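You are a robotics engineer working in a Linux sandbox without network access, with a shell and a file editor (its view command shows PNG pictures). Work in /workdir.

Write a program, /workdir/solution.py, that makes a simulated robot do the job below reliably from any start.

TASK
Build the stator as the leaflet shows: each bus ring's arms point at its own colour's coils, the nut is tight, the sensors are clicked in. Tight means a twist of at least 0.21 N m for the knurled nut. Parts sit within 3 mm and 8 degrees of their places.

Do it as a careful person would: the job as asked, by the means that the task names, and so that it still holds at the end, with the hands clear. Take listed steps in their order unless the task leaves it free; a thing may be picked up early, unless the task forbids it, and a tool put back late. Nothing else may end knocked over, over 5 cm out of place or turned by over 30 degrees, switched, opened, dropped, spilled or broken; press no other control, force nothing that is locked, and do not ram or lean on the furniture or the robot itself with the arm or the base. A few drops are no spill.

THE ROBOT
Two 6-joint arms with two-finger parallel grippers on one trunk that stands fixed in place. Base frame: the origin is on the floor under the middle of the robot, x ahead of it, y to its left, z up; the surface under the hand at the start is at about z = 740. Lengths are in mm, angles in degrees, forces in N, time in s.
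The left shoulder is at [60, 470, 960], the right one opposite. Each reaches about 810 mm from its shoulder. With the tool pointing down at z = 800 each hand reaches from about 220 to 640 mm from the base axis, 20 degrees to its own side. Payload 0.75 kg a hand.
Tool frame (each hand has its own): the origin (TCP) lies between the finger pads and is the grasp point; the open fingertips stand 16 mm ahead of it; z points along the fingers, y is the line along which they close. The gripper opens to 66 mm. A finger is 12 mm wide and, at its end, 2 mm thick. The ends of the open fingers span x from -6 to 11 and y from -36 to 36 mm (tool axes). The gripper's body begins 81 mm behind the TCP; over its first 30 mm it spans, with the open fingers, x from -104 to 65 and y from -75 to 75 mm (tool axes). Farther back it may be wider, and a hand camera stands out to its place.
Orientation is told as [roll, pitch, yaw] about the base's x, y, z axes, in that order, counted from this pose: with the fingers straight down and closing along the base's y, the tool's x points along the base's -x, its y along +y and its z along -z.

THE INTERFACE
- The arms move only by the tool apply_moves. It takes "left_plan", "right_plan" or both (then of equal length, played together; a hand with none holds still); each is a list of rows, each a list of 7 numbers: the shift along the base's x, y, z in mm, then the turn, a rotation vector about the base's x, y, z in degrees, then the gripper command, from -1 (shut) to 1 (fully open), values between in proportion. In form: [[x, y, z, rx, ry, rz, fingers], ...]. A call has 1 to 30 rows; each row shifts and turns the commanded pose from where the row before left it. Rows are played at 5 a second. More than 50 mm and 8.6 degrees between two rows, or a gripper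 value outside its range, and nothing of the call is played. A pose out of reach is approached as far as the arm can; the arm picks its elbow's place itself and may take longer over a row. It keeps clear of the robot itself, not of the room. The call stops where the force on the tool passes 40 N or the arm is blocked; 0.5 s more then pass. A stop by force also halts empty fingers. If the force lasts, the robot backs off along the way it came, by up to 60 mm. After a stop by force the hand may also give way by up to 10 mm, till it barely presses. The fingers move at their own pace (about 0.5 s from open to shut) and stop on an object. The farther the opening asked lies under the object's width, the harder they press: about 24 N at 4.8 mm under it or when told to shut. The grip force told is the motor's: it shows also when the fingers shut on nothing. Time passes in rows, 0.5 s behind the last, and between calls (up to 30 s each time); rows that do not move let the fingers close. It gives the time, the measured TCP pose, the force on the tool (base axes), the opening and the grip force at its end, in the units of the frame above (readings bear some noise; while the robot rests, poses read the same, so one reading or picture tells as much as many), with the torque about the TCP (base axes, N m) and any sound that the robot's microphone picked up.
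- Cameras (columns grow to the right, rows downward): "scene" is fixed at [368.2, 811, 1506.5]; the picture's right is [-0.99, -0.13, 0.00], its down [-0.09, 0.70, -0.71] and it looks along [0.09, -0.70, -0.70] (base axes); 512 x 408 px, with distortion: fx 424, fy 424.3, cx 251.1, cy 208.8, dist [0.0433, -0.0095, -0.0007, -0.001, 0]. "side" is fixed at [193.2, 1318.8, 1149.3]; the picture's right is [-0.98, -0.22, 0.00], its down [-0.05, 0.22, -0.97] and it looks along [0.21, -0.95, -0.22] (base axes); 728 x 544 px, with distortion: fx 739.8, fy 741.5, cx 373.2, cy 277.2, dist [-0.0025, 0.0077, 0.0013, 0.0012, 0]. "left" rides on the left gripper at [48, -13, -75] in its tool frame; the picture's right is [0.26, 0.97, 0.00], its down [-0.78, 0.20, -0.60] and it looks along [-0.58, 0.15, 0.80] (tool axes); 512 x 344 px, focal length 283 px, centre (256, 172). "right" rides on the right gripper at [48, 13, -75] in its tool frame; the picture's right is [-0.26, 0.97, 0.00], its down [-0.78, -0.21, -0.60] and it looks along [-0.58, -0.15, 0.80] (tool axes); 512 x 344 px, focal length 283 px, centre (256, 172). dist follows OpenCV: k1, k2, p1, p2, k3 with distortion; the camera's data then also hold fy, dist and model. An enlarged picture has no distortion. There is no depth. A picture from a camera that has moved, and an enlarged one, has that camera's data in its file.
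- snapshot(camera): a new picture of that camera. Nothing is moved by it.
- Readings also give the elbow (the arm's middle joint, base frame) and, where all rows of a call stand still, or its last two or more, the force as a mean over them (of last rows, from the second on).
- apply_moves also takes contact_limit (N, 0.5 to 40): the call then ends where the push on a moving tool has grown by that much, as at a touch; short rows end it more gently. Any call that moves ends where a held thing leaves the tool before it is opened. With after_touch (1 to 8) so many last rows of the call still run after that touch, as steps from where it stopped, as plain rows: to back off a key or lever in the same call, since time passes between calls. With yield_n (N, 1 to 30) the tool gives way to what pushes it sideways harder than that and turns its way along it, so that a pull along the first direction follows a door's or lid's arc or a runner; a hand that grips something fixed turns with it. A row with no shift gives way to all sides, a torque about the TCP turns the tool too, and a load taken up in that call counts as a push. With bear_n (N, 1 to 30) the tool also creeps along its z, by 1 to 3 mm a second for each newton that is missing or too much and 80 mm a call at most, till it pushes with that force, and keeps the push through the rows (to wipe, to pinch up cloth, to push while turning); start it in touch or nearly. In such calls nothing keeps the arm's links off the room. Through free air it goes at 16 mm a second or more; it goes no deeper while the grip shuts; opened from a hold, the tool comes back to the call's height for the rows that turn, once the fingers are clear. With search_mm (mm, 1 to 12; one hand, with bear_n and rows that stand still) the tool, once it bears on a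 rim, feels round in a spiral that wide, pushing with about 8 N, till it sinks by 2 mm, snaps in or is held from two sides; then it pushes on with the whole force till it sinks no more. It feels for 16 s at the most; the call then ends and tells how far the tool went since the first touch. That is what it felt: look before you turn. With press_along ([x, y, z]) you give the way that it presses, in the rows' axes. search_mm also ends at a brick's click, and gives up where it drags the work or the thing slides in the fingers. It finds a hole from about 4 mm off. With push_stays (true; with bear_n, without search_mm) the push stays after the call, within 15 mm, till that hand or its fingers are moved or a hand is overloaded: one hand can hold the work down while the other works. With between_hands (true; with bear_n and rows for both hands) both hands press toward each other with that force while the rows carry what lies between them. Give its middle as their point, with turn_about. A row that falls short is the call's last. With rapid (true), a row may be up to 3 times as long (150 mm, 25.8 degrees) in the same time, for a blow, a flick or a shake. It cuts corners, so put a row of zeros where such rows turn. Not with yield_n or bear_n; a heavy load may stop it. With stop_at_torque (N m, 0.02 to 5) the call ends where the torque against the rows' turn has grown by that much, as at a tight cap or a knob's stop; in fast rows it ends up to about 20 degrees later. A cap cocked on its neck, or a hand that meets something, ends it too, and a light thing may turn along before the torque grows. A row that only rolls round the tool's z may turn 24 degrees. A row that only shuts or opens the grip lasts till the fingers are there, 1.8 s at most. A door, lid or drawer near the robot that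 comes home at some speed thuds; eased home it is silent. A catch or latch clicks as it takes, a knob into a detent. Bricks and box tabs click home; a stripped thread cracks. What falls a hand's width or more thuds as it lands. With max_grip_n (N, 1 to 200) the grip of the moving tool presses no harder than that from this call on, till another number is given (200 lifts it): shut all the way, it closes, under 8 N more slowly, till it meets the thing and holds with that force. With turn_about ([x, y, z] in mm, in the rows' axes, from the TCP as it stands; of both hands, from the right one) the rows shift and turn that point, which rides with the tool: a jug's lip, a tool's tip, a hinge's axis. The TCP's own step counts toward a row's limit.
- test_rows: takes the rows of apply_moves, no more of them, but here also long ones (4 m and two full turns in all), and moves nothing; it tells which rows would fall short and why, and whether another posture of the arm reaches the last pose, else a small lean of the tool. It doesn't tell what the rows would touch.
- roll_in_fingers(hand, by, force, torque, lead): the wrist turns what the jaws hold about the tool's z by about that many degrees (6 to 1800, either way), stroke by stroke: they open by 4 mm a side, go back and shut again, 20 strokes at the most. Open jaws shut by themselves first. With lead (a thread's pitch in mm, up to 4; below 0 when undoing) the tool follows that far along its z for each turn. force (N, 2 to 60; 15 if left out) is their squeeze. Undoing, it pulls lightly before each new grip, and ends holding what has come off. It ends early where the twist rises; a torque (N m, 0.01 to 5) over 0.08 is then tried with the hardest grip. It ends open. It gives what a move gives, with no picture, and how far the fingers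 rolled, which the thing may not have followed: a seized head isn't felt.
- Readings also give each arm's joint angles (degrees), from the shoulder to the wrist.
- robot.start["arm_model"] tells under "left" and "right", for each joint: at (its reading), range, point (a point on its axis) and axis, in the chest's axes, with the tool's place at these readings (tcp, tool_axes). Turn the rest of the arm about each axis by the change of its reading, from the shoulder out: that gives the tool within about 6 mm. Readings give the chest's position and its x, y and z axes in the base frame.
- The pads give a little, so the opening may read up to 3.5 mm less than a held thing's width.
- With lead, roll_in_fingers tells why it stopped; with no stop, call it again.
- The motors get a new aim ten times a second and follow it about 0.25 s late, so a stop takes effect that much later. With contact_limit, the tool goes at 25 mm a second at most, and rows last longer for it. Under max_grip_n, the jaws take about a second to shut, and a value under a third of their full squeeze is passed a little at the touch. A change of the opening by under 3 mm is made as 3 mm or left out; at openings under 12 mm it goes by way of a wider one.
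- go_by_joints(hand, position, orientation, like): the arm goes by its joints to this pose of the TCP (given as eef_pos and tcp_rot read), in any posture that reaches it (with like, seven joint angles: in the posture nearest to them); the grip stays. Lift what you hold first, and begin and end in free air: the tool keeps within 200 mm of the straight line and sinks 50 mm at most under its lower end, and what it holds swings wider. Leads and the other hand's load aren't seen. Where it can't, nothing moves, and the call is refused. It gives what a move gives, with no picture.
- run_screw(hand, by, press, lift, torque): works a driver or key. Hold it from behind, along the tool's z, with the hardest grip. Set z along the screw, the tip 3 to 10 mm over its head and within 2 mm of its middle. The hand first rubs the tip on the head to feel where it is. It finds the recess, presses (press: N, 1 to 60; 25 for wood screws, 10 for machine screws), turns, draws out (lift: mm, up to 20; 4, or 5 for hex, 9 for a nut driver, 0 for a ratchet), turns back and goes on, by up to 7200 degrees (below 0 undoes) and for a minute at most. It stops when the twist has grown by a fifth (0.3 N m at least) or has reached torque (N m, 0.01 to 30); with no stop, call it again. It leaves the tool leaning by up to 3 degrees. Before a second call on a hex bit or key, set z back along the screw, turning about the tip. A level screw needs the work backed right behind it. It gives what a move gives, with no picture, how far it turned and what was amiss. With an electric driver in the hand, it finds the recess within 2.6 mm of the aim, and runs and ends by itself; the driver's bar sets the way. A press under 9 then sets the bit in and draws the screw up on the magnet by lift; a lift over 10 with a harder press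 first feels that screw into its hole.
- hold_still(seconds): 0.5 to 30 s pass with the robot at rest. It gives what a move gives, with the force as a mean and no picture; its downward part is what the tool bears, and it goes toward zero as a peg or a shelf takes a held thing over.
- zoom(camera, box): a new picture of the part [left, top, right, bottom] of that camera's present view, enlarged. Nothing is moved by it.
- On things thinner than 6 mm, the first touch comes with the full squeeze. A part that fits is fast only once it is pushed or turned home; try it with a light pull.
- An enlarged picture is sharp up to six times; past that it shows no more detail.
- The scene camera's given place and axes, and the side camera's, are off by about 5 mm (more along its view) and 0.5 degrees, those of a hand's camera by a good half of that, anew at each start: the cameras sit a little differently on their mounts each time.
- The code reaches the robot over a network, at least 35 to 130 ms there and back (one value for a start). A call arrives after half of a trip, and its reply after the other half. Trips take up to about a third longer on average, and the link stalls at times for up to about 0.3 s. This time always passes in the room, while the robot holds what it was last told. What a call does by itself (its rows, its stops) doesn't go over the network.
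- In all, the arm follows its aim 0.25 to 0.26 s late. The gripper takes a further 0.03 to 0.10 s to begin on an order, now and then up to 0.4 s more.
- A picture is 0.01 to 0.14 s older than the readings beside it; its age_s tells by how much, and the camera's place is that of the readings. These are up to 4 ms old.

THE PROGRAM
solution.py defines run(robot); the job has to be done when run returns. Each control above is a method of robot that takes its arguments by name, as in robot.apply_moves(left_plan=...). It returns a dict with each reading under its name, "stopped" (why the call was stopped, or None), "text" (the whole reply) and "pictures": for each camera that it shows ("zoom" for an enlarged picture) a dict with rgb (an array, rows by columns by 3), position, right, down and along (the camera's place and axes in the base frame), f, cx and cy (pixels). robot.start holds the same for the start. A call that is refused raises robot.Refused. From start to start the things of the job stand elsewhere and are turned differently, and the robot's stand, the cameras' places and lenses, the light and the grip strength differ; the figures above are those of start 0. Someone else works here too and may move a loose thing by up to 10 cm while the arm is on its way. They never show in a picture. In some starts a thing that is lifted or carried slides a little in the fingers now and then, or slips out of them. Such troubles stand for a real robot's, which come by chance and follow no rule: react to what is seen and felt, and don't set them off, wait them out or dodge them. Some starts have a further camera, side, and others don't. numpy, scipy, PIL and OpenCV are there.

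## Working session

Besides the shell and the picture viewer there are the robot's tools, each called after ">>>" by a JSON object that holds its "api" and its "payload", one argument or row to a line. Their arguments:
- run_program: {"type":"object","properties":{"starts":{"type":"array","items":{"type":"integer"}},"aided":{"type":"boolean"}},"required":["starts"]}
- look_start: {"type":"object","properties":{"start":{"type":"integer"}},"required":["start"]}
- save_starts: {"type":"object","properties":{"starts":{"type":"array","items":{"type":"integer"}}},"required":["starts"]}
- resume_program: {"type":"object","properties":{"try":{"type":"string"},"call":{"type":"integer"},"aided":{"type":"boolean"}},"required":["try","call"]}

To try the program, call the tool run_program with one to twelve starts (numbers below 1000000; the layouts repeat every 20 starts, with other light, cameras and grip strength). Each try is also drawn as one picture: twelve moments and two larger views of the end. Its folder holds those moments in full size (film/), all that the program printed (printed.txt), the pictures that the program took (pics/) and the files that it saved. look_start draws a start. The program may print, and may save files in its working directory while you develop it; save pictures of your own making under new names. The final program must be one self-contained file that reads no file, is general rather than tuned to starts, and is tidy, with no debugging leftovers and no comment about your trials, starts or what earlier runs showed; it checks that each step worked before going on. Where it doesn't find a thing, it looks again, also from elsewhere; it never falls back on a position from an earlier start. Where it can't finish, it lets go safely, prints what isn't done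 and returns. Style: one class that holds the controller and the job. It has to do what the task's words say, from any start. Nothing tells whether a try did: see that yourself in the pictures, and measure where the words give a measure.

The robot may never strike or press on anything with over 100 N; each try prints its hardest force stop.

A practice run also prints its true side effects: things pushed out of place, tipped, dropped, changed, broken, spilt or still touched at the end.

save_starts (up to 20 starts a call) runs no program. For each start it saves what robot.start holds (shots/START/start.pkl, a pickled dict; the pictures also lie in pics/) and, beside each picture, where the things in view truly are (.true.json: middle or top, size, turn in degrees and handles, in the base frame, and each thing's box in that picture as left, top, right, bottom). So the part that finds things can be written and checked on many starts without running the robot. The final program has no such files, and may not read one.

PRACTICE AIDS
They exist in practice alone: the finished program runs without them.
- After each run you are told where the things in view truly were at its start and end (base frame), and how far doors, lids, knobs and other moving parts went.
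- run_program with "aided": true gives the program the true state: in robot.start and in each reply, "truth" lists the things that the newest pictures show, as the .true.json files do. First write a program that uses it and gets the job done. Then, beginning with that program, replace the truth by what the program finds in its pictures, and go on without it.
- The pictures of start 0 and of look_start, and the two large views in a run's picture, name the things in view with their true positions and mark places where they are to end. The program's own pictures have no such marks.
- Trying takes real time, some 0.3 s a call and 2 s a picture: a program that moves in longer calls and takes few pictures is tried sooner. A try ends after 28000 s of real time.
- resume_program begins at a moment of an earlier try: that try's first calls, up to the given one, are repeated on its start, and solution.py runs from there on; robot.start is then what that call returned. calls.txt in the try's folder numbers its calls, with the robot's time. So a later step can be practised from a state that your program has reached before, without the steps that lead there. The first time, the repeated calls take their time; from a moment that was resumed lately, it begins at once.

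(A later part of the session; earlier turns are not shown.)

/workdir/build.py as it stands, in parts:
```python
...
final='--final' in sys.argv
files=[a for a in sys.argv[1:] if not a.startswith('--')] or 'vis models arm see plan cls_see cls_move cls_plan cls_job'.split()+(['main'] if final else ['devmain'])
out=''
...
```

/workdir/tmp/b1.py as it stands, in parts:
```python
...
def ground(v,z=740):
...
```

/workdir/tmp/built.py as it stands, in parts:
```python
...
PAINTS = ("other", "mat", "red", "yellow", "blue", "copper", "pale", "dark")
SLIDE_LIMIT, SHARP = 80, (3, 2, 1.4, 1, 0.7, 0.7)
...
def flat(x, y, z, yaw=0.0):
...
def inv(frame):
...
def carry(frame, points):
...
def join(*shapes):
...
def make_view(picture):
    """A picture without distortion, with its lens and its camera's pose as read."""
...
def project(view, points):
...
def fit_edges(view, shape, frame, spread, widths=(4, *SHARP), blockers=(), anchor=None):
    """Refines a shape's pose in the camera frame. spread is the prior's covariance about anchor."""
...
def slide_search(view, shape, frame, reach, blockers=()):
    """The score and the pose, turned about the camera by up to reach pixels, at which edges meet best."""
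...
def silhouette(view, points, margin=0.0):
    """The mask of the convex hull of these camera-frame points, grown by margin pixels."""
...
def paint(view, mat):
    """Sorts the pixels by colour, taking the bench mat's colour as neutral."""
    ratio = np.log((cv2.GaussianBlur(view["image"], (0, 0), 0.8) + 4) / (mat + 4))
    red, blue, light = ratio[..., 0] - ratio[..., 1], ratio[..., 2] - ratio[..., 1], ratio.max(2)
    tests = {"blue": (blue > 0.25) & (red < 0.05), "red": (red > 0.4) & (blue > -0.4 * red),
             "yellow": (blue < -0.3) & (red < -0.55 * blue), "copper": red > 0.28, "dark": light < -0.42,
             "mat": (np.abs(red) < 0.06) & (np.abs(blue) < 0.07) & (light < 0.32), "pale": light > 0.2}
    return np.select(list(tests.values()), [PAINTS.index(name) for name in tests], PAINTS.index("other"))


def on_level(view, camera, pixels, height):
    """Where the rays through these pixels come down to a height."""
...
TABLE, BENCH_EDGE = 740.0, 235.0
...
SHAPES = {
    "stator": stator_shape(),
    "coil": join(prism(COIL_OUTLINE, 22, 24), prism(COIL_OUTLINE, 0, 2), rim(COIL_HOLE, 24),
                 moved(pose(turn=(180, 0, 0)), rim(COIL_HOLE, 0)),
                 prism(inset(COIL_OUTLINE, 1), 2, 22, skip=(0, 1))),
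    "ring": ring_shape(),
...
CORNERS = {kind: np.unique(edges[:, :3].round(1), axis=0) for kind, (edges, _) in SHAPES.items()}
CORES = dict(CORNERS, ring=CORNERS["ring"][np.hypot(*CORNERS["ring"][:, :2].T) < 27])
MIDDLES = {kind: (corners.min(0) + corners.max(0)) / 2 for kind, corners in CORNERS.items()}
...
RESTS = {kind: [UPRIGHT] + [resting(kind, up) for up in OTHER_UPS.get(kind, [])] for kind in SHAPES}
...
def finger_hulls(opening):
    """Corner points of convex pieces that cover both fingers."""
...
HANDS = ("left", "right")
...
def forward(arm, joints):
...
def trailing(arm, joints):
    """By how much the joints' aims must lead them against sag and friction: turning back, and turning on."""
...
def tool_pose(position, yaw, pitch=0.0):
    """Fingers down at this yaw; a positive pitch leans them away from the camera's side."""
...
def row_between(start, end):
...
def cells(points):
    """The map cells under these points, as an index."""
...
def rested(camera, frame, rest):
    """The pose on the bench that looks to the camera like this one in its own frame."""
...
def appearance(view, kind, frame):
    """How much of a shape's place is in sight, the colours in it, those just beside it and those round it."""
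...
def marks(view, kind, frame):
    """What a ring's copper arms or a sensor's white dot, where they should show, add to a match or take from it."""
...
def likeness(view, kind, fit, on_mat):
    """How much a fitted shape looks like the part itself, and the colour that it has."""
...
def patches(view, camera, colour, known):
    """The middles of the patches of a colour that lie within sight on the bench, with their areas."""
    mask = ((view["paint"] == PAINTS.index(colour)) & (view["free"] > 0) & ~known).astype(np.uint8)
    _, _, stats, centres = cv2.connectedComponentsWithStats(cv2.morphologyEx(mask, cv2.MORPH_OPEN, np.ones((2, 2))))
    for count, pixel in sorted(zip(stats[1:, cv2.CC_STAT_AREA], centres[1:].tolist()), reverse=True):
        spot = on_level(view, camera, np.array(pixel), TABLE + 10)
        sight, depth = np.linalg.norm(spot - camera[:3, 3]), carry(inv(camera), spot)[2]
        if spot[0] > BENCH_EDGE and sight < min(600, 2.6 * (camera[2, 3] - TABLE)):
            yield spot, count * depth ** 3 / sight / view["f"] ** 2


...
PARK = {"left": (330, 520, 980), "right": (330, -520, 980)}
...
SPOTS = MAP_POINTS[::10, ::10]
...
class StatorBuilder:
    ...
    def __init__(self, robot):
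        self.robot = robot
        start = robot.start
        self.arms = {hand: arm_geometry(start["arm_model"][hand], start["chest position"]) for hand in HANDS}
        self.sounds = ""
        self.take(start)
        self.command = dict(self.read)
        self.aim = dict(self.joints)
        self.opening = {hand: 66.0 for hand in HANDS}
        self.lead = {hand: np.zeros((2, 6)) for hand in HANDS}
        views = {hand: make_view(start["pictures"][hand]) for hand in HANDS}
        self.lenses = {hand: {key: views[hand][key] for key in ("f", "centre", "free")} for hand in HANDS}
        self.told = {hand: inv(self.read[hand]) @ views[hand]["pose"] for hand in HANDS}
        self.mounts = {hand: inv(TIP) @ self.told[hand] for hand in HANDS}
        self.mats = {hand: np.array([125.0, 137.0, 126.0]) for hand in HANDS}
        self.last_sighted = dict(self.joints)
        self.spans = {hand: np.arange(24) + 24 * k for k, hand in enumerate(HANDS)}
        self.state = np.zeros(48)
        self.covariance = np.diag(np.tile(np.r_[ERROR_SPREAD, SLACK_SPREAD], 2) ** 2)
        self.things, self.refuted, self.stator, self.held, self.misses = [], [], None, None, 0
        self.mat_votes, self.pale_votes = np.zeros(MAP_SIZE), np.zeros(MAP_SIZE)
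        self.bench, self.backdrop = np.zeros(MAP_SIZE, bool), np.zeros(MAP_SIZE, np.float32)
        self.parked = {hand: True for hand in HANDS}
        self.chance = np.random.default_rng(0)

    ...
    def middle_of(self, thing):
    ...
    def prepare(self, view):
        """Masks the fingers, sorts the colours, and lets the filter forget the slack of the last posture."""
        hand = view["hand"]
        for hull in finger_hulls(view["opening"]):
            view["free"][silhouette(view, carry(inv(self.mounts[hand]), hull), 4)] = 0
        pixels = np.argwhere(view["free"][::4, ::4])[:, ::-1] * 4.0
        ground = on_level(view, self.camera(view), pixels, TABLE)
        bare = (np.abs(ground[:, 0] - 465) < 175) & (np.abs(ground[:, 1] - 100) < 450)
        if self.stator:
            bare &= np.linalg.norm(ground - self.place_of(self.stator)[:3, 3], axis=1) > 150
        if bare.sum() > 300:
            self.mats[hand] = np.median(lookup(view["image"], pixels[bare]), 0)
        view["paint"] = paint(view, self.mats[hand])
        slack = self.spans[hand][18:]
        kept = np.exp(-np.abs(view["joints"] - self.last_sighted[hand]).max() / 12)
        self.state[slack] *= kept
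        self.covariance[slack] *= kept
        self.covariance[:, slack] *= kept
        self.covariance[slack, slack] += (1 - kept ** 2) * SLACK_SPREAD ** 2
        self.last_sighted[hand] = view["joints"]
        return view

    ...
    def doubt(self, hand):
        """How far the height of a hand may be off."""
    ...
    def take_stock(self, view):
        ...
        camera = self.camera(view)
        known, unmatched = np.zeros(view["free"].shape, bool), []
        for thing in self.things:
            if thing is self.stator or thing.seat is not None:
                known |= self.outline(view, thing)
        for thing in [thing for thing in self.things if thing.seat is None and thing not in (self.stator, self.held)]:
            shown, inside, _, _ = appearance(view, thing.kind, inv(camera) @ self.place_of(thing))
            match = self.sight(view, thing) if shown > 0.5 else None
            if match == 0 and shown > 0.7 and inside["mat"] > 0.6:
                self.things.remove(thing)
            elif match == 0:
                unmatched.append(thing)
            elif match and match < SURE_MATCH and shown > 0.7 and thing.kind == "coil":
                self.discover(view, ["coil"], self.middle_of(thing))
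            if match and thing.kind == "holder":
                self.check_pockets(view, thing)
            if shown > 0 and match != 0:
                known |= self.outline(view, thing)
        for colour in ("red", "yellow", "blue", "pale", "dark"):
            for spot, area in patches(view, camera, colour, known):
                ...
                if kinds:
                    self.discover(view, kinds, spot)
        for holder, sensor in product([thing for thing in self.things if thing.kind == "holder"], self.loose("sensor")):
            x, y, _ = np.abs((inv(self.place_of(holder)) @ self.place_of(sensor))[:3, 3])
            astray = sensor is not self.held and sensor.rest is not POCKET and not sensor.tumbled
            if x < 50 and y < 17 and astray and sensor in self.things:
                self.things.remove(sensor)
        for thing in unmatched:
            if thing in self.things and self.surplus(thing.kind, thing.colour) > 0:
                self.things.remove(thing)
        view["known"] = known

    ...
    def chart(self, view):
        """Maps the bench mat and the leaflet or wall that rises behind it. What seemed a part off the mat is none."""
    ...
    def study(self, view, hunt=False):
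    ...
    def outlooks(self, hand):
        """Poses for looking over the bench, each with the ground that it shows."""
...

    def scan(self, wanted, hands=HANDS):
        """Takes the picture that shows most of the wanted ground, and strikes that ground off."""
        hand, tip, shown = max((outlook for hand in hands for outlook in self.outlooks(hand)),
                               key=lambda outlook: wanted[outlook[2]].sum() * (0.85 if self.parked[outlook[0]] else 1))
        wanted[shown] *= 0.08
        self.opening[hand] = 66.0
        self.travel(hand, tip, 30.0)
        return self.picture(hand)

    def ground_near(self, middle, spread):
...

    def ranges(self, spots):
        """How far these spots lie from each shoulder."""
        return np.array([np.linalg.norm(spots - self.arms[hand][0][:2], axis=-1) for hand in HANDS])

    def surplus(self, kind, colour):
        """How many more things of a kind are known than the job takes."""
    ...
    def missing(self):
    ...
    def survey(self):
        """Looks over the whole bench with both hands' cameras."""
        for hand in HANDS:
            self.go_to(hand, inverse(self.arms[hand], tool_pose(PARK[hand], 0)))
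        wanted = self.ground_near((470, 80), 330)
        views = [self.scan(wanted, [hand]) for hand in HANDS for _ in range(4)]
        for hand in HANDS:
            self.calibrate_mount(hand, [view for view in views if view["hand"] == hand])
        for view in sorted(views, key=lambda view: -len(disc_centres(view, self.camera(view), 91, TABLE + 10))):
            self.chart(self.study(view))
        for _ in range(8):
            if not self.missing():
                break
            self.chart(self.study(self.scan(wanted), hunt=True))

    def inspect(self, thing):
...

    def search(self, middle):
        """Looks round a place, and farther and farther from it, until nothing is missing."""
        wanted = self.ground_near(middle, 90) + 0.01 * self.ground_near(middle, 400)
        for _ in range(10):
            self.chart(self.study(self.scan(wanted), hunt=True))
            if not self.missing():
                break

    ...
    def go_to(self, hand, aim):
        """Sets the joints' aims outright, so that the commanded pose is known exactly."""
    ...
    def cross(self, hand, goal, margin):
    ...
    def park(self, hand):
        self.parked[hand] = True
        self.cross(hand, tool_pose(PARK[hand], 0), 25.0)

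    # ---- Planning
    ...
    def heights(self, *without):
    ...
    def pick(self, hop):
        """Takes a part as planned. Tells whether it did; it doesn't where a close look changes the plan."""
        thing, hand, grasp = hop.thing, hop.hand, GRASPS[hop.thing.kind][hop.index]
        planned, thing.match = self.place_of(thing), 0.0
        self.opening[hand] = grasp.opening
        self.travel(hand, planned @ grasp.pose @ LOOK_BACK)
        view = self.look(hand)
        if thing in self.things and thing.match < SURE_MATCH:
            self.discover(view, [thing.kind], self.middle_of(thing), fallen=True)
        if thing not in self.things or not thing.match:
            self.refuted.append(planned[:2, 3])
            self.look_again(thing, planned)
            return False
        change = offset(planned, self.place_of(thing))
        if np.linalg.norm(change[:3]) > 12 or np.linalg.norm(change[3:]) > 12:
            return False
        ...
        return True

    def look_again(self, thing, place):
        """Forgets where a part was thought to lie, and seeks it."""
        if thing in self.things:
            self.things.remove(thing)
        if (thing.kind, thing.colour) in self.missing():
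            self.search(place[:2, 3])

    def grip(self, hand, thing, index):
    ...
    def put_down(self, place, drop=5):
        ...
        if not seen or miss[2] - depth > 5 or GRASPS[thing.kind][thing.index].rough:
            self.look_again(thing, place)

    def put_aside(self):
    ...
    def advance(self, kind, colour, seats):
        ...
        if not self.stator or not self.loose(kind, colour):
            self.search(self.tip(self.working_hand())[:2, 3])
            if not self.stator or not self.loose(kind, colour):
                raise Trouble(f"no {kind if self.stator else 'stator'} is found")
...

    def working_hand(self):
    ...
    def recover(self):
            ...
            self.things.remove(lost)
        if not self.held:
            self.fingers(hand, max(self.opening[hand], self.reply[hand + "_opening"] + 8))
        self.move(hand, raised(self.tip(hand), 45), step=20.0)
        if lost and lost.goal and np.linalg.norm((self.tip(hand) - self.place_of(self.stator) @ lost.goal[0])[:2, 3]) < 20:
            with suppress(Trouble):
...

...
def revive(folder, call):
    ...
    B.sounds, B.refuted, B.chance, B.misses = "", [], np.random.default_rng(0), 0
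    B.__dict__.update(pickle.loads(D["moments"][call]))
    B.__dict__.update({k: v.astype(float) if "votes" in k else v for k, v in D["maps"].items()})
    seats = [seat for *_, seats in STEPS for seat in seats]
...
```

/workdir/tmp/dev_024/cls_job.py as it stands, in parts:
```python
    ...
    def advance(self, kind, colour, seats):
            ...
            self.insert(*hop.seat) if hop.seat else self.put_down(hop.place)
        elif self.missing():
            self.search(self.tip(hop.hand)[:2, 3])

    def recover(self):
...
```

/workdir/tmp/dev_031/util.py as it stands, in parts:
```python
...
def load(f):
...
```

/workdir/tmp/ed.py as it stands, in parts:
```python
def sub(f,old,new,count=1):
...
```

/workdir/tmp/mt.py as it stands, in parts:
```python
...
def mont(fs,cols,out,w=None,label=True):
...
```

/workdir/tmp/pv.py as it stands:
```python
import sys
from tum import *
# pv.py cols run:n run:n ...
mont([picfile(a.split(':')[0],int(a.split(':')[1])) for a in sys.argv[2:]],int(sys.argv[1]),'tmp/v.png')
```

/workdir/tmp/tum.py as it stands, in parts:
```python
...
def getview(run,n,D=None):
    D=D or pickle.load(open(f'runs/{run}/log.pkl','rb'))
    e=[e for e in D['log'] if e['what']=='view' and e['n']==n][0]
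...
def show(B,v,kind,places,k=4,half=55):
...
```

View /workdir/tmp/v.png

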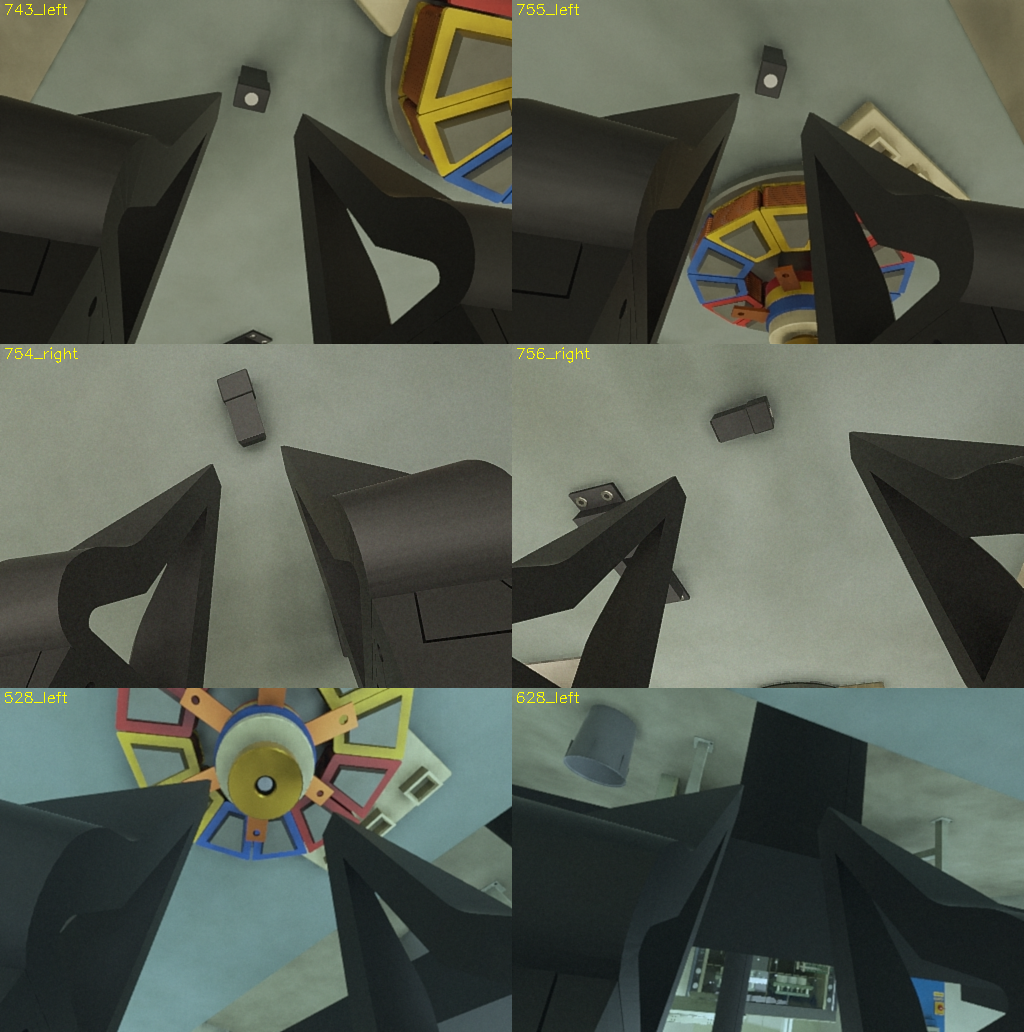

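```bash
cd /workdir; cat > tmp/drift.py <<'E'
import sys
from tum import *
for run in sys.argv[1:]:
    D=pickle.load(open(f'runs/{run}/log.pkl','rb')); B=revive(run,min(D['moments']))
    for hand in HANDS:
        arm=B.arms[hand]; rows=[]
        for e in D['log']:
            if e['what']=='move' and e['hand']==hand and e['learn']>0 and (e['run']!=0).all():
                back,on=trailing(arm,e['q']); res=e['seen']-np.where(e['run']>0,on,back)
                rows.append(np.r_[e['t'],row_between(forward(arm,e['q']),forward(arm,e['q']+res))])
        rows=np.array(rows)
        out=[]
        for t in range(0,1300,130):
            k=(rows[:,0]>=t)&(rows[:,0]<t+130)
            if k.sum()>3: out.append('%d:%s'%(t,np.median(rows[k,1:4],0).round().astype(int).tolist()))
        print(run[4:],hand[0],' '.join(out).replace(', ',','))
E
python3 tmp/drift.py $(ls runs | grep ^031); grep -c . runs/031_start86/calls.txt; grep -i "short\|reach\|limit" runs/031_start86/calls.txt | head -5; sed -n 100,103p runs/031_start86/calls.txt | cut -c1-300
```

```text
start77 l 0:[1,-1,1] 130:[1,-1,1] 260:[1,0,1] 390:[1,0,1] 520:[1,0,1] 650:[1,-1,1] 780:[1,0,1] 910:[1,-1,1] 1040:[1,-1,2]
start77 r 0:[1,0,2] 130:[1,1,2] 390:[1,2,0] 520:[1,1,2] 910:[1,0,0] 1040:[0,1,1]
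start78 l 0:[1,-1,1] 130:[1,0,1] 260:[2,0,3] 390:[3,1,3] 520:[3,0,3] 650:[3,0,3] 910:[4,1,4] 1040:[4,0,3]
start78 r 0:[1,1,2] 130:[1,1,2] 390:[2,1,1] 520:[3,1,2] 780:[2,0,0] 910:[2,1,2] 1040:[1,2,2]
start80 l 0:[2,-1,1] 130:[1,-2,1] 260:[1,-2,2] 390:[2,-2,2] 520:[2,-1,1] 650:[1,-2,1] 780:[1,-1,0] 910:[1,-2,2] 1040:[1,-1,3]
start80 r 0:[1,0,1] 130:[2,0,2] 260:[0,1,2] 390:[1,0,2] 520:[1,0,2] 650:[1,1,2] 910:[0,1,1] 1040:[0,0,1]
start81 l 0:[1,0,0] 130:[0,-1,1] 260:[1,-1,0] 390:[2,-1,1] 520:[1,-1,1] 650:[2,-2,2] 780:[1,-2,0] 910:[2,-3,2] 1040:[2,-3,1] 1170:[2,-2,1]
start81 r 0:[1,1,1] 130:[1,1,1] 260:[1,0,1] 390:[2,1,1] 520:[2,-1,0] 650:[2,1,1] 910:[1,0,0] 1040:[1,0,1]
start82 l 0:[1,0,1] 130:[2,-1,1] 260:[1,0,1] 390:[1,0,2] 520:[1,-2,1] 650:[-1,-2,1] 780:[-1,-2,1] 910:[-1,-2,1] 1040:[-1,0,1]
start82 r 0:[1,2,0] 130:[1,1,2] 260:[1,0,1] 390:[1,0,2] 520:[2,0,2] 780:[2,1,2] 910:[1,1,3]
start83 l 0:[1,-1,1] 130:[0,-2,1] 260:[-1,-2,1] 390:[-1,-2,1] 520:[0,-2,1] 650:[0,-2,2] 780:[0,-2,3] 910:[0,-2,3] 1040:[1,-1,2] 1170:[1,-2,2]
start83 r 0:[1,2,1] 130:[1,2,0] 260:[1,1,1] 390:[1,1,2] 520:[2,0,0] 650:[1,2,2] 910:[1,-1,0]
start84 l 0:[1,-1,1] 130:[2,-1,1] 260:[2,-1,1] 390:[2,0,1] 520:[2,-2,0] 780:[3,-2,-2] 910:[3,-2,0] 1040:[2,-1,-2]
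start84 r 0:[2,0,1] 130:[1,0,1] 260:[1,0,1] 390:[2,0,0] 520:[2,0,1] 780:[1,1,1] 910:[1,0,0] 1040:[1,0,2]
start85 l 0:[1,-1,1] 130:[0,-1,1] 260:[1,-1,0] 390:[2,-1,0] 520:[1,-1,0] 650:[1,-1,0] 780:[1,0,0] 910:[2,-1,0] 1040:[1,1,0]
start85 r 0:[1,1,1] 130:[1,1,0] 260:[1,2,1] 390:[0,1,1] 520:[0,1,1] 650:[0,1,1] 780:[0,1,1] 910:[-1,1,1] 1040:[-1,1,2]
start86 l 0:[1,-1,1] 130:[1,-1,-1] 260:[1,-1,1] 390:[2,-1,1] 520:[2,0,0] 650:[1,-2,-1] 780:[1,-2,0] 910:[2,-3,0] 1040:[2,-2,-1] 1170:[2,-2,0]
start86 r 0:[2,1,1] 130:[1,1,1] 260:[0,2,1] 390:[0,1,1] 520:[1,0,0] 650:[1,1,0] 780:[3,2,1] 910:[1,1,0] 1040:[1,1,0] 1170:[2,1,-1]
start87 l 0:[1,-1,1] 130:[2,-1,1] 260:[1,-1,1] 390:[1,0,1] 520:[1,0,2] 650:[1,-1,2] 780:[1,0,1] 910:[1,-1,2] 1040:[1,-1,2]
start87 r 0:[0,0,1] 130:[1,1,1] 260:[-1,1,1] 390:[1,0,2] 520:[1,0,1] 650:[2,1,2] 910:[1,1,0] 1040:[2,1,1]
start88 l 0:[2,-1,1] 130:[2,-1,1] 260:[2,0,0] 390:[2,0,0] 520:[2,-1,0] 650:[1,0,-1] 780:[1,0,0] 910:[2,0,0] 1040:[1,-1,0] 1170:[2,0,1]
start88 r 0:[0,0,1] 130:[1,1,1] 260:[1,-1,1] 390:[1,1,1] 520:[1,0,1] 650:[1,0,2] 780:[1,1,1] 910:[0,1,2] 1040:[1,1,2]
start89 l 0:[1,-1,0] 130:[1,-2,0] 260:[1,-1,1] 390:[1,-1,1] 520:[1,-1,1] 650:[1,-1,1] 780:[1,-1,1] 910:[1,-1,1] 1040:[2,-1,2] 1170:[2,-1,2]
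start89 r 0:[1,0,1] 130:[2,0,1] 260:[1,1,2] 390:[1,1,1] 650:[1,0,2] 910:[1,0,2] 1040:[1,0,2] 1170:[0,0,2]
824
100 161.2 s apply_moves
101 161.9 s apply_moves
102 163.4 s apply_moves
103 164.4 s apply_moves
```

```bash
cd /workdir; cat > tmp/q2.py <<'E'
from tum import *
B,v=getview('031_start81',104)
B.last_sighted['right']=B.joints['right']
kind='sensor'; spot=np.array([387,-297,746.]); ims=[]
camera=B.camera(v); shape=SHAPES[kind]
pixel=project(v,carry(inv(camera),spot)); reach=14*v['f']/np.linalg.norm(spot-camera[:3,3]); print(pixel,reach,B.doubt('right'))
for rest in RESTS[kind][1:]:
    x,y,_=on_level(v,camera,pixel,TABLE+0.7*carry(rest,CORES[kind])[:,2].max())
    tries=[(*slide_search(v,shape,inv(camera)@flat(x,y,TABLE,yaw)@rest,reach),yaw) for yaw in range(0,360,15)]
    turn=np.kron(np.eye(2),rest[:3,:3]); spread=turn.T@np.diag(np.square([6,6,1.5,0.7,0.7,10]))@turn
    for s,frame,yaw in sorted(tries,key=lambda o:-o[0]-marks(v,kind,o[1]))[:6]:
        fit=fit_edges(v,shape,inv(camera)@rested(camera,frame,rest),spread,(6,4,*SHARP))
        print(yaw,'%.2f %.2f fit %.2f'%(s,marks(v,kind,frame),fit['match']),likeness(v,kind,fit,True),(camera@fit['pose'])[:3,3],appearance(v,kind,fit['pose'])[0],appearance(v,kind,fit['pose'])[1]['dark'])
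        ims.append(show(B,v,kind,[camera@fit['pose']]))
mont(ims,4,'tmp/v.png')
E
python3 tmp/q2.py
```

```text
[247.3  66.8] 25.702554857451656 1.9451621032448423
180 0.35 0.00 fit 0.69 (np.float64(0.3712903390107145), 'dark') [ 403.1 -297.9  745.6] 1.0409905875499772 0.3276719138359569
0 0.24 0.00 fit 0.41 (np.float64(0.07865270622273851), 'dark') [ 368.6 -299.2  746. ] 1.038361214975945 0.3027027027027027
195 0.21 0.00 fit 0.69 (np.float64(0.3751768524763047), 'dark') [ 403.1 -297.9  745.6] 1.041189517465492 0.3276719138359569
15 0.13 0.00 fit 0.41 (np.float64(0.07185351650378974), 'dark') [ 368.3 -301.2  745.4] 1.0432491268240718 0.2976391231028668
270 0.12 0.00 fit 0.30 (np.float64(-0.14217054821262126), 'dark') [ 394.1 -283.7  745.2] 1.0444829859307734 0.13500189609404625
90 0.11 0.00 fit 0.27 (np.float64(-0.14624946856381965), 'dark') [ 373.6 -313.4  742.4] 1.035343549601613 0.16243465272591487
90 0.23 0.00 fit 0.46 (np.float64(0.0867702213919232), 'dark') [ 370.1 -296.6  746.7] 1.0585954075350124 0.30567010309278353
270 0.23 0.00 fit 0.50 (np.float64(0.09919682116539763), 'dark') [ 404.3 -295.7  746.4] 1.0575206924116327 0.29553805774278213
285 0.15 0.00 fit 0.50 (np.float64(0.09629705859847781), 'dark') [ 404.4 -295.7  746.4] 1.0544875179135857 0.29563387690689114
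105 0.13 0.00 fit 0.42 (np.float64(0.07187854044714115), 'dark') [ 370.4 -303.1  746.7] 1.053168758761536 0.3327974276527331
0 0.13 0.00 fit 0.29 (np.float64(-0.1192220966195236), 'dark') [ 376.4 -285.2  748.9] 1.0438188372645225 0.16603487490523122
30 0.12 0.00 fit 0.25 (np.float64(-0.17918352751407168), 'dark') [ 386.2 -274.9  747.2] 1.0508316498674515 0.15006305170239598
```

View /workdir/tmp/v.png

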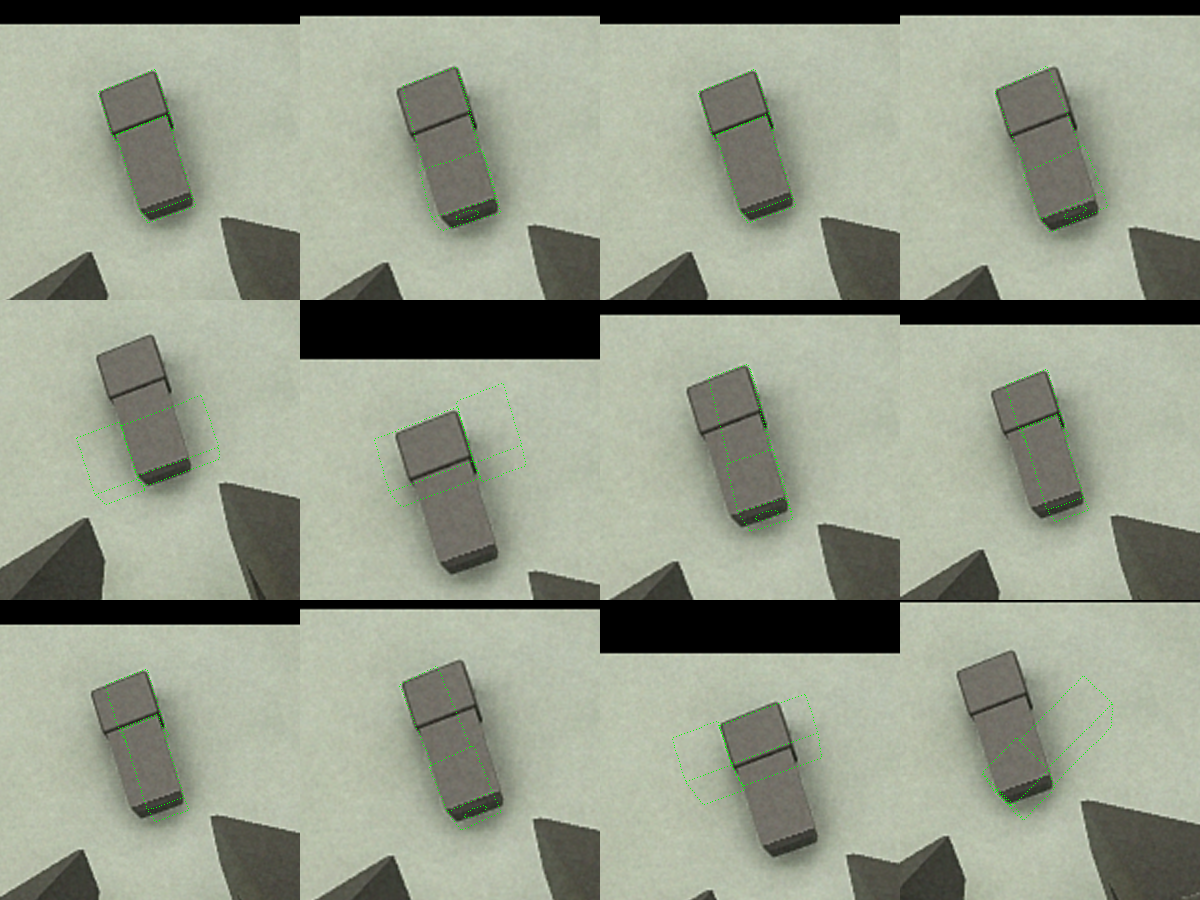

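```bash
cd /workdir; cat > tmp/q3.py <<'E'
from tum import *
import collections
rows=[]
for run in sorted(r.split('/')[1] for r in glob.glob('runs/031_*')+glob.glob('runs/030_*')):
    D=pickle.load(open(f'runs/{run}/log.pkl','rb')); out=[]
    files=sorted((f for f in glob.glob(f'runs/{run}/pics/*.png') if not f.split('/')[-1].startswith('000')),key=lambda f:int(f.split('/')[-1].split('_')[0]))
    for e in D['log']:
        if e['what']!='view': continue
        S=[p for k,c,p,seen,seat,held in e['things'] if k=='sensor' and seen and not seat and not held]
        if not S: continue
        f=files[e['n']-1]; j=json.load(open(f[:-3]+'json')); j['rgb']=np.ascontiguousarray(cv2.imread(f)[...,::-1]); v=make_view(j)
        for hull in finger_hulls(e['opening']): v['free'][silhouette(v,carry(inv(e['mount']),hull),4)]=0
        v['paint']=paint(v,e['mat'])
        for p in S:
            fr=inv(e['camera'])@p; shown,ins,_,_=appearance(v,'sensor',fr)
            if shown>0.7:
                m=silhouette(v,carry(fr,CORNERS['sensor']))&(v['free']>0)
                r=np.log((np.median(v['image'][m],0)+4)/(e['mat']+4))
                out.append((ins['dark'],ins['mat'],ins['other'],r[0]-r[1],r[2]-r[1],r.max(),e['n'],np.linalg.norm(fr[:3,3])))
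    out=np.array(out); w=out[np.argsort(out[:,0])[:2]]
    print(run,len(out),'median dark %.2f'%np.median(out[:,0]),'worst',[np.round(x,2).tolist() for x in w])
E
python3 tmp/q3.py
```

```text
030_start47 28 median dark 0.86 worst [[0.69, 0.11, 0.14, 0.07, 0.04, -0.84, 93.0, 168.96], [0.78, 0.02, 0.13, 0.06, 0.02, -0.89, 100.0, 175.88]]
030_start51 21 median dark 0.88 worst [[0.17, 0.15, 0.68, 0.07, 0.05, -0.37, 113.0, 157.2], [0.59, 0.1, 0.31, 0.07, 0.05, -0.43, 103.0, 156.05]]
030_start66 37 median dark 0.80 worst [[0.39, 0.4, 0.21, 0.06, 0.06, -0.28, 44.0, 195.24], [0.45, 0.5, 0.02, 0.03, 0.01, -0.31, 22.0, 290.29]]
030_start67 27 median dark 0.88 worst [[0.55, 0.05, 0.28, 0.07, 0.05, -0.44, 100.0, 132.65], [0.7, 0.05, 0.2, 0.07, 0.05, -0.84, 100.0, 167.34]]
030_start68 28 median dark 0.85 worst [[0.56, 0.14, 0.3, 0.05, 0.05, -0.42, 43.0, 265.23], [0.64, 0.26, 0.1, 0.03, 0.01, -0.56, 74.0, 478.99]]
030_start69 32 median dark 0.87 worst [[0.42, 0.58, 0.0, 0.01, -0.02, -0.37, 57.0, 490.14], [0.65, 0.23, 0.12, 0.06, 0.05, -0.43, 101.0, 152.1]]
030_start72 25 median dark 0.81 worst [[0.18, 0.14, 0.68, 0.08, 0.05, -0.37, 103.0, 154.01], [0.4, 0.36, 0.25, 0.06, 0.05, -0.4, 32.0, 177.34]]
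030_start73 38 median dark 0.80 worst [[0.02, 0.02, 0.02, -0.01, 0.3, -0.69, 43.0, 251.34], [0.03, 0.01, 0.1, 0.08, 0.24, -0.41, 47.0, 358.38]]
030_start75 43 median dark 0.85 worst [[0.65, 0.09, 0.26, 0.07, 0.05, -0.43, 105.0, 150.9], [0.72, 0.19, 0.09, 0.05, 0.04, -0.55, 38.0, 320.58]]
030_start76 41 median dark 0.81 worst [[0.49, 0.32, 0.18, 0.06, 0.05, -0.41, 26.0, 278.21], [0.49, 0.51, 0.0, 0.04, 0.05, -0.41, 23.0, 335.39]]
030_start77 32 median dark 0.87 worst [[0.32, 0.33, 0.35, 0.06, 0.02, -0.2, 46.0, 407.86], [0.75, 0.25, 0.0, 0.06, 0.01, -0.67, 84.0, 472.79]]
030_start78 17 median dark 0.80 worst [[0.44, 0.34, 0.23, 0.06, 0.02, -0.31, 23.0, 388.99], [0.5, 0.24, 0.27, 0.05, 0.01, -0.37, 22.0, 394.68]]
031_start77 32 median dark 0.90 worst [[0.76, 0.21, 0.03, 0.05, 0.0, -0.64, 69.0, 454.09], [0.77, 0.23, 0.0, 0.03, 0.02, -0.77, 1.0, 490.67]]
031_start78 32 median dark 0.83 worst [[0.53, 0.24, 0.24, 0.03, 0.01, -0.45, 22.0, 390.79], [0.54, 0.25, 0.21, 0.04, 0.0, -0.38, 66.0, 526.48]]
031_start80 21 median dark 0.85 worst [[0.1, 0.15, 0.75, 0.07, 0.06, -0.29, 108.0, 147.61], [0.54, 0.46, 0.0, 0.03, 0.01, -0.59, 7.0, 403.93]]
031_start81 40 median dark 0.86 worst [[0.31, 0.28, 0.41, 0.06, 0.03, -0.41, 104.0, 160.18], [0.36, 0.33, 0.31, 0.06, 0.03, -0.41, 109.0, 158.03]]
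031_start82 43 median dark 0.82 worst [[0.11, 0.26, 0.2, 0.09, 0.04, -0.36, 15.0, 367.78], [0.16, 0.2, 0.28, 0.09, 0.05, -0.33, 15.0, 317.4]]
031_start83 33 median dark 0.81 worst [[0.38, 0.34, 0.28, 0.06, 0.05, -0.36, 23.0, 198.02], [0.43, 0.19, 0.38, 0.06, 0.05, -0.33, 38.0, 254.19]]
031_start84 36 median dark 0.84 worst [[0.6, 0.33, 0.07, 0.03, 0.02, -0.55, 62.0, 442.01], [0.61, 0.25, 0.13, 0.04, 0.03, -0.58, 21.0, 307.64]]
031_start85 21 median dark 0.88 worst [[0.58, 0.34, 0.08, 0.07, 0.02, -0.57, 7.0, 419.02], [0.58, 0.17, 0.25, 0.05, 0.03, -0.5, 36.0, 341.18]]
031_start86 42 median dark 0.80 worst [[0.02, 0.94, 0.03, 0.05, 0.04, -0.09, 126.0, 152.14], [0.41, 0.3, 0.28, 0.06, 0.05, -0.37, 55.0, 196.99]]
031_start87 32 median dark 0.90 worst [[0.78, 0.08, 0.05, 0.07, 0.03, -0.56, 110.0, 165.24], [0.79, 0.07, 0.05, 0.06, 0.03, -0.58, 105.0, 165.43]]
031_start88 33 median dark 0.83 worst [[0.59, 0.35, 0.05, 0.06, 0.03, -0.63, 52.0, 233.29], [0.6, 0.3, 0.1, 0.03, 0.02, -0.51, 78.0, 487.45]]
031_start89 31 median dark 0.87 worst [[0.16, 0.22, 0.62, 0.07, 0.05, -0.36, 101.0, 147.8], [0.32, 0.23, 0.45, 0.06, 0.05, -0.4, 109.0, 147.26]]
```

```bash
cd /workdir; grep -n -B6 -A12 "view 126" runs/031_start86/out.txt | cut -c1-200; python3 tmp/pv.py 2 031_start86:126 031_start80:108 030_start51:113 031_start89:101
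```

```text
593-1188.9     grip 125 sensor#22 0.72 84 [-2.3 -0.8  1.  -1.2 -2.2 -0.2]
594-1188.9   view 125 right tip [ 592.1 -415.9  767.8] seen 1 missing []
595-1191.7     down sensor#22 1 [-2.1 -1.   2.   0.   0.6  0.1]
596-1194.6 call 780
597-1194.6 HOP sensor#22 [ 606. -436.  745.] right cost 2.28 grasp 52 15.8 29.8 tilt 30 -> (array([320., -40., 740.]), 'up 1.0')
598-1203.2     sight 126 sensor#22 0.61 111 [-1.1  1.2 -3.7  0.4 -1.4 -0.6] 12
599:1203.2   view 126 right tip [ 583.1 -395.4  783.6] seen 1 missing []
600-1203.2     discover 126 [ 598. -425.] sensor dark -0.21 sensor dark 0.11 tumbled [ 588. -412.  775.] up [ 0.2 -0.1 -1. ]
601-1209.8     shut right sensor#22 15.8 14.9 [-0.9  0.8  0.3 -0.3 -0.2 -0.1]
602-1216.3     grip 127 sensor#22 0.71 61 [-2.3  0.1  3.  -1.6 -3.6 -0.6]
603-1216.3   view 127 right tip [318.5 -42.7 786.2] seen 2 missing []
604-1218.6     down sensor#22 1 [ 1.3 -0.6  2.6 -0.2  0.3  0.1]
605-1221.5 call 794
606-1221.5 HOP sensor#22 [321. -40. 740.] left cost 0.00 grasp 16 15.8 29.8 tilt 0 -> ('seat', array([112.,  40.,  13.]))
607-1230.3     sight 128 stator#0 0.57 759 [ 1.1 -0.4 -0.1  0.1 -0.3  0. ] 7
608-1230.3   view 128 left tip [320.2 -36.7 807. ] seen 2 missing []
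609-1237.5     shut left sensor#22 15.8 14.9 [ 6.   0.1  4.9 -0.1  1.1  0.1]
610-1241.2     grip 129 sensor#22 0.99 36 [-1.9 -0.2 -0.2  0.2  2.4 -0.5]
611-1241.2     sight 129 stator#0 0.63 704 [ 0.6  0.3  0.3  0.2 -0.3 -0. ] 6
```

View /workdir/tmp/v.png

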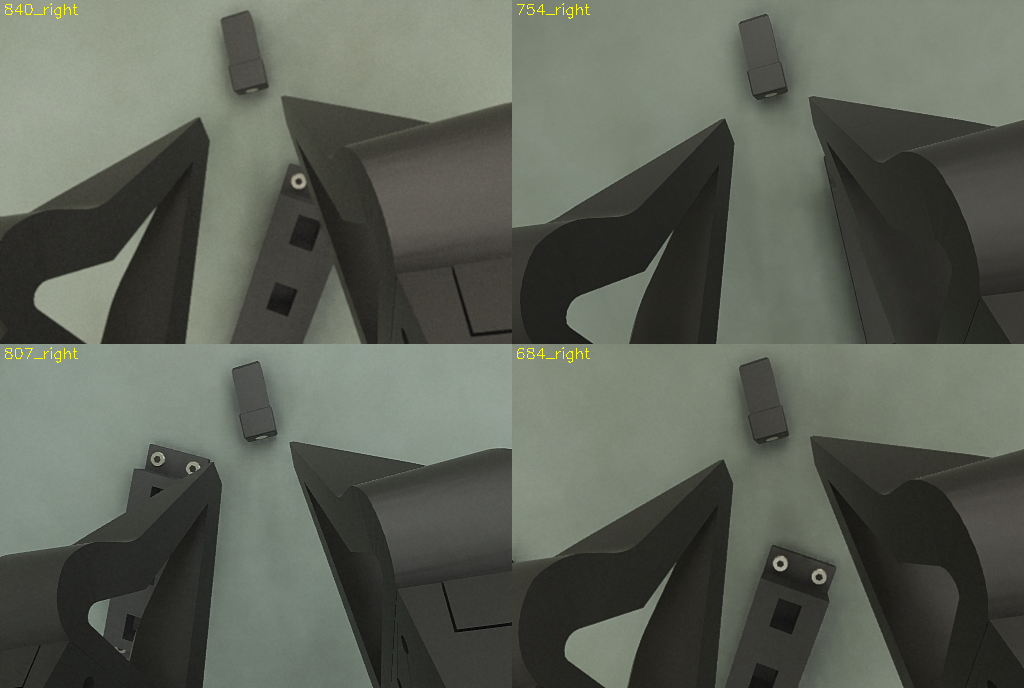

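```bash
cd /workdir/tmp; cat ed.py; cat > e45.py <<'E'
from ed import *
sub('vis','''"copper": red > 0.28, "dark": light < -0.42,
''','''"copper": red > 0.28,
             "dark": light < np.where(red + blue > 0.08, -0.22, -0.42),
''')
sub('see','''    """The middles of the patches of a colour that lie within sight on the bench, with their areas."""
    mask = ((view["paint"] == PAINTS.index(colour)) & (view["free"] > 0) & ~known).astype(np.uint8)
    _, _, stats, centres = cv2.connectedComponentsWithStats(cv2.morphologyEx(mask, cv2.MORPH_OPEN, np.ones((2, 2))))
''','''    """The middles of the patches of a colour that lie within sight on the bench, with their areas.

    The robot is dark too, so a dark patch counts only where it shows whole."""
    mask = np.uint8((view["paint"] == PAINTS.index(colour)) & (view["free"] > 0) & ~known)
    _, labels, stats, centres = cv2.connectedComponentsWithStats(cv2.morphologyEx(mask, cv2.MORPH_OPEN, np.ones((2, 2))))
    if colour == "dark":
        stats[labels[cv2.erode(view["free"], np.ones((5, 5)), borderValue=0) == 0]] = 0
''')
sub('cls_see','''        bare = (np.abs(ground[:, 0] - 465) < 175) & (np.abs(ground[:, 1] - 100) < 450)
''','''        bare = (np.abs(ground[:, :2] - (465, 100)) < (175, 450)).all(1) | self.bench[cells(ground)]
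        bare &= self.heights()[cells(ground)] < 1
''')
sub('cls_see','''        self.things, self.refuted, self.stator, self.held, self.misses = [], [], None, None, 0
''','''        self.things, self.refuted, self.stator, self.held, self.misses = [], [], None, None, 0
        self.unsearched = self.ground_near((470, 80), 330)
''')
sub('cls_see','''            if match == 0 and shown > 0.7 and inside["mat"] > 0.6:
                self.things.remove(thing)
            elif match == 0:
''','''            if match == 0 and shown > 0.7 and inside["mat"] > 0.6:
                self.forget(thing)
            elif match == 0 and np.linalg.norm(self.middle_of(thing) - camera[:3, 3]) < 300:
''')
sub('cls_see','''            if thing in self.things and self.surplus(thing.kind, thing.colour) > 0:
                self.things.remove(thing)
''','''            if thing in self.things and self.surplus(thing.kind, thing.colour) > 0:
                self.forget(thing)
''')
sub('cls_see','''    def scan(self, wanted, hands=HANDS):
        """Takes the picture that shows most of the wanted ground, and strikes that ground off."""
        hand, tip, shown = max((outlook for hand in hands for outlook in self.outlooks(hand)),
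                               key=lambda outlook: wanted[outlook[2]].sum() * (0.85 if self.parked[outlook[0]] else 1))
        wanted[shown] *= 0.08
''','''    def scan(self, hands=HANDS):
        """Takes the picture that shows most of the unsearched ground, and strikes that ground off."""
        hand, tip, shown = max((outlook for hand in hands for outlook in self.outlooks(hand)),
                               key=lambda one: self.unsearched[one[2]].sum() * (0.85 if self.parked[one[0]] else 1))
        self.unsearched[shown] *= 0.08
''')
sub('cls_see','''    def ranges(self, spots):''','''    def suspect(self, spot):
        """Makes the search go on round a spot, and from there outward."""
        near, far = (self.ground_near(spot[:2], spread) for spread in (90, 400))
        self.unsearched = 0.3 * self.unsearched + near + 0.01 * far

    def forget(self, thing):
        """Gives up knowing where a thing lies."""
        if not thing.doubtful:
            self.suspect(self.middle_of(thing))
        self.things.remove(thing)

    def ranges(self, spots):''')
sub('cls_see','''        wanted = self.ground_near((470, 80), 330)
        views = [self.scan(wanted, [hand]) for hand in HANDS for _ in range(4)]
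''','''        views = [self.scan([hand]) for hand in HANDS for _ in range(4)]
''')
sub('cls_see','''        for _ in range(8):
            if not self.missing():
                break
            self.chart(self.study(self.scan(wanted), hunt=True))
''','''        if self.missing():
            self.search()
''')
sub('cls_see','''        self.things.remove(thing)
        self.refuted.append(middle[:2])
''','''        self.forget(thing)
        self.refuted.append(middle[:2])
''')
sub('cls_see','''    def search(self, middle):
        """Looks round a place, and farther and farther from it, until nothing is missing."""
        wanted = self.ground_near(middle, 90) + 0.01 * self.ground_near(middle, 400)
        for _ in range(10):
            self.chart(self.study(self.scan(wanted), hunt=True))
''','''    def search(self):
        """Looks over the likeliest ground, picture by picture, until nothing is missing."""
        for _ in range(10):
            self.chart(self.study(self.scan(), hunt=True))
''')
sub('cls_job','''            self.refuted.append(planned[:2, 3])
            self.look_again(thing, planned)
''','''            self.refuted.append(planned[:2, 3])
            self.look_again(thing)
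''')
sub('cls_job','''    def look_again(self, thing, place):
        """Forgets where a part was thought to lie, and seeks it."""
        if thing in self.things:
            self.things.remove(thing)
        if (thing.kind, thing.colour) in self.missing():
            self.search(place[:2, 3])
''','''    def look_again(self, thing):
        """Forgets where a part was thought to lie, and seeks it."""
        if thing in self.things:
            self.forget(thing)
        if (thing.kind, thing.colour) in self.missing():
            self.search()
''')
sub('cls_job','''            self.look_again(thing, place)
''','''            self.look_again(thing)
''')
sub('cls_job','''            self.search(self.tip(self.working_hand())[:2, 3])
''','''            self.search()
''')
sub('cls_job','''        if not self.held:
            self.search(self.tip(hand)[:2, 3])
''','''        if not self.held:
            self.suspect(self.tip(hand)[:3, 3])
            self.search()
''')
sub('cls_move','''        self.parked[hand] = True
        self.cross(hand, tool_pose(PARK[hand], 0), 25.0)
''','''        """Takes a hand out of the way, and rids its commanded pose of the drift that many rows add up to."""
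        self.parked[hand] = True
        self.cross(hand, tool_pose(PARK[hand], 0), 25.0)
        self.go_to(hand, self.aim[hand])
''')
sub('devmain','''    B.__dict__.update(pickle.loads(D["moments"][call]))
''','''    B.unsearched = np.ones(SPOTS.shape[:2])
    B.__dict__.update(pickle.loads(D["moments"][call]))
''')
E
python3 e45.py; cd ..; cp tmp/built.py tmp/built_old.py; python3 build.py --tmp; cat > tmp/q4.py <<'E'
from tum import *
import built_old as O
tot=np.zeros(4); shares=[]; new_ph=[]
for run in sorted(r.split('/')[1] for r in glob.glob('runs/031_*')+glob.glob('runs/030_*')):
    D=pickle.load(open(f'runs/{run}/log.pkl','rb')); cnt=np.zeros(4,int)
    files=sorted((f for f in glob.glob(f'runs/{run}/pics/*.png') if not f.split('/')[-1].startswith('000')),key=lambda f:int(f.split('/')[-1].split('_')[0]))
    views=[e for e in D['log'] if e['what']=='view']
    for e in views[:8]+views[8::3]:
        f=files[e['n']-1]; j=json.load(open(f[:-3]+'json')); j['rgb']=np.ascontiguousarray(cv2.imread(f)[...,::-1]); v=make_view(j)
        for hull in finger_hulls(e['opening']): v['free'][silhouette(v,carry(inv(e['mount']),hull),4)]=0
        known=np.zeros(v['free'].shape,bool)
        for k,c,p,seen,seat,held in e['things']:
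            fr=inv(e['camera'])@p
            if k not in('sensor','holder') or seat or held:
                if carry(fr,CORNERS[k])[:,2].min()>15: known|=silhouette(v,carry(fr,CORNERS[k]),3)
        S=[carry(p,MIDDLES[k])[:2] for k,c,p,seen,seat,held in (e['things']+views[min(9,len(views)-1)]['things']) if k in('sensor','holder')]
        sh=[]
        for i,(pf,pa) in enumerate(((O.paint,O.patches),(paint,patches))):
            v['paint']=pf(v,e['mat'])
            for spot,area in pa(v,e['camera'],'dark',known):
                if 110<area<8500:
                    real=any(np.linalg.norm(spot[:2]-s)<45 for s in S)
                    cnt[2*i+(not real)]+=1
                    if i and not real: new_ph.append((run,e['n'],spot[:2].round().tolist(),int(area)))
            sh.append([[(lambda a:(a[1]['dark'],a[2]['dark']))(appearance(v,'sensor',inv(e['camera'])@p))] for k,c,p,seen,seat,held in e['things'] if k=='sensor' and seen and not seat and not held])
        shares+=[(*a[0],*b[0]) for a,b in zip(*sh)]
    tot+=cnt
print('old real/false, new real/false',tot); shares=np.array(shares)
print(np.percentile(shares,[2,5,10,50,90,98],axis=0).round(2).tolist()); print(new_ph[::max(len(new_ph)//14,1)])
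E
python3 tmp/q4.py
```

```text
def sub(f,old,new,count=1):
    p='/workdir/dev/'+f+'.py'; s=open(p).read()
    assert s.count(old)>=1,(f,old)
    assert count!=1 or s.count(old)==1,(f,old,s.count(old))
    open(p,'w').write(s.replace(old,new))
def between(f,start,end,new):
    p='/workdir/dev/'+f+'.py'; s=open(p).read()
    assert s.count(start)==1,(f,start,s.count(start))
    i=s.index(start); j=s.index(end,i) if end else len(s)
    open(p,'w').write(s[:i]+new+s[j:])
old real/false, new real/false [572. 600. 288. 141.]
[[0.45, 0.0, 0.51, 0.0], [0.56, 0.0, 0.66, 0.0], [0.69, 0.0, 0.76, 0.0], [0.85, 0.0, 0.86, 0.0], [0.94, 0.29, 0.95, 0.29], [0.97, 0.82, 0.97, 0.82]]
[('030_start47', 9, [526.0, 704.0], 213), ('030_start68', 5, [484.0, -265.0], 562), ('030_start73', 4, [772.0, 368.0], 131), ('030_start76', 2, [709.0, 208.0], 152), ('030_start76', 66, [782.0, 123.0], 221), ('030_start77', 36, [343.0, 295.0], 132), ('031_start77', 60, [781.0, 271.0], 325), ('031_start81', 8, [612.0, -572.0], 352), ('031_start81', 81, [747.0, 21.0], 128), ('031_start83', 1, [526.0, 136.0], 2914), ('031_start83', 129, [760.0, 449.0], 219), ('031_start84', 66, [725.0, -6.0], 331), ('031_start85', 72, [692.0, 310.0], 279), ('031_start88', 9, [250.0, 664.0], 175), ('031_start89', 54, [515.0, 16.0], 167)]
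```

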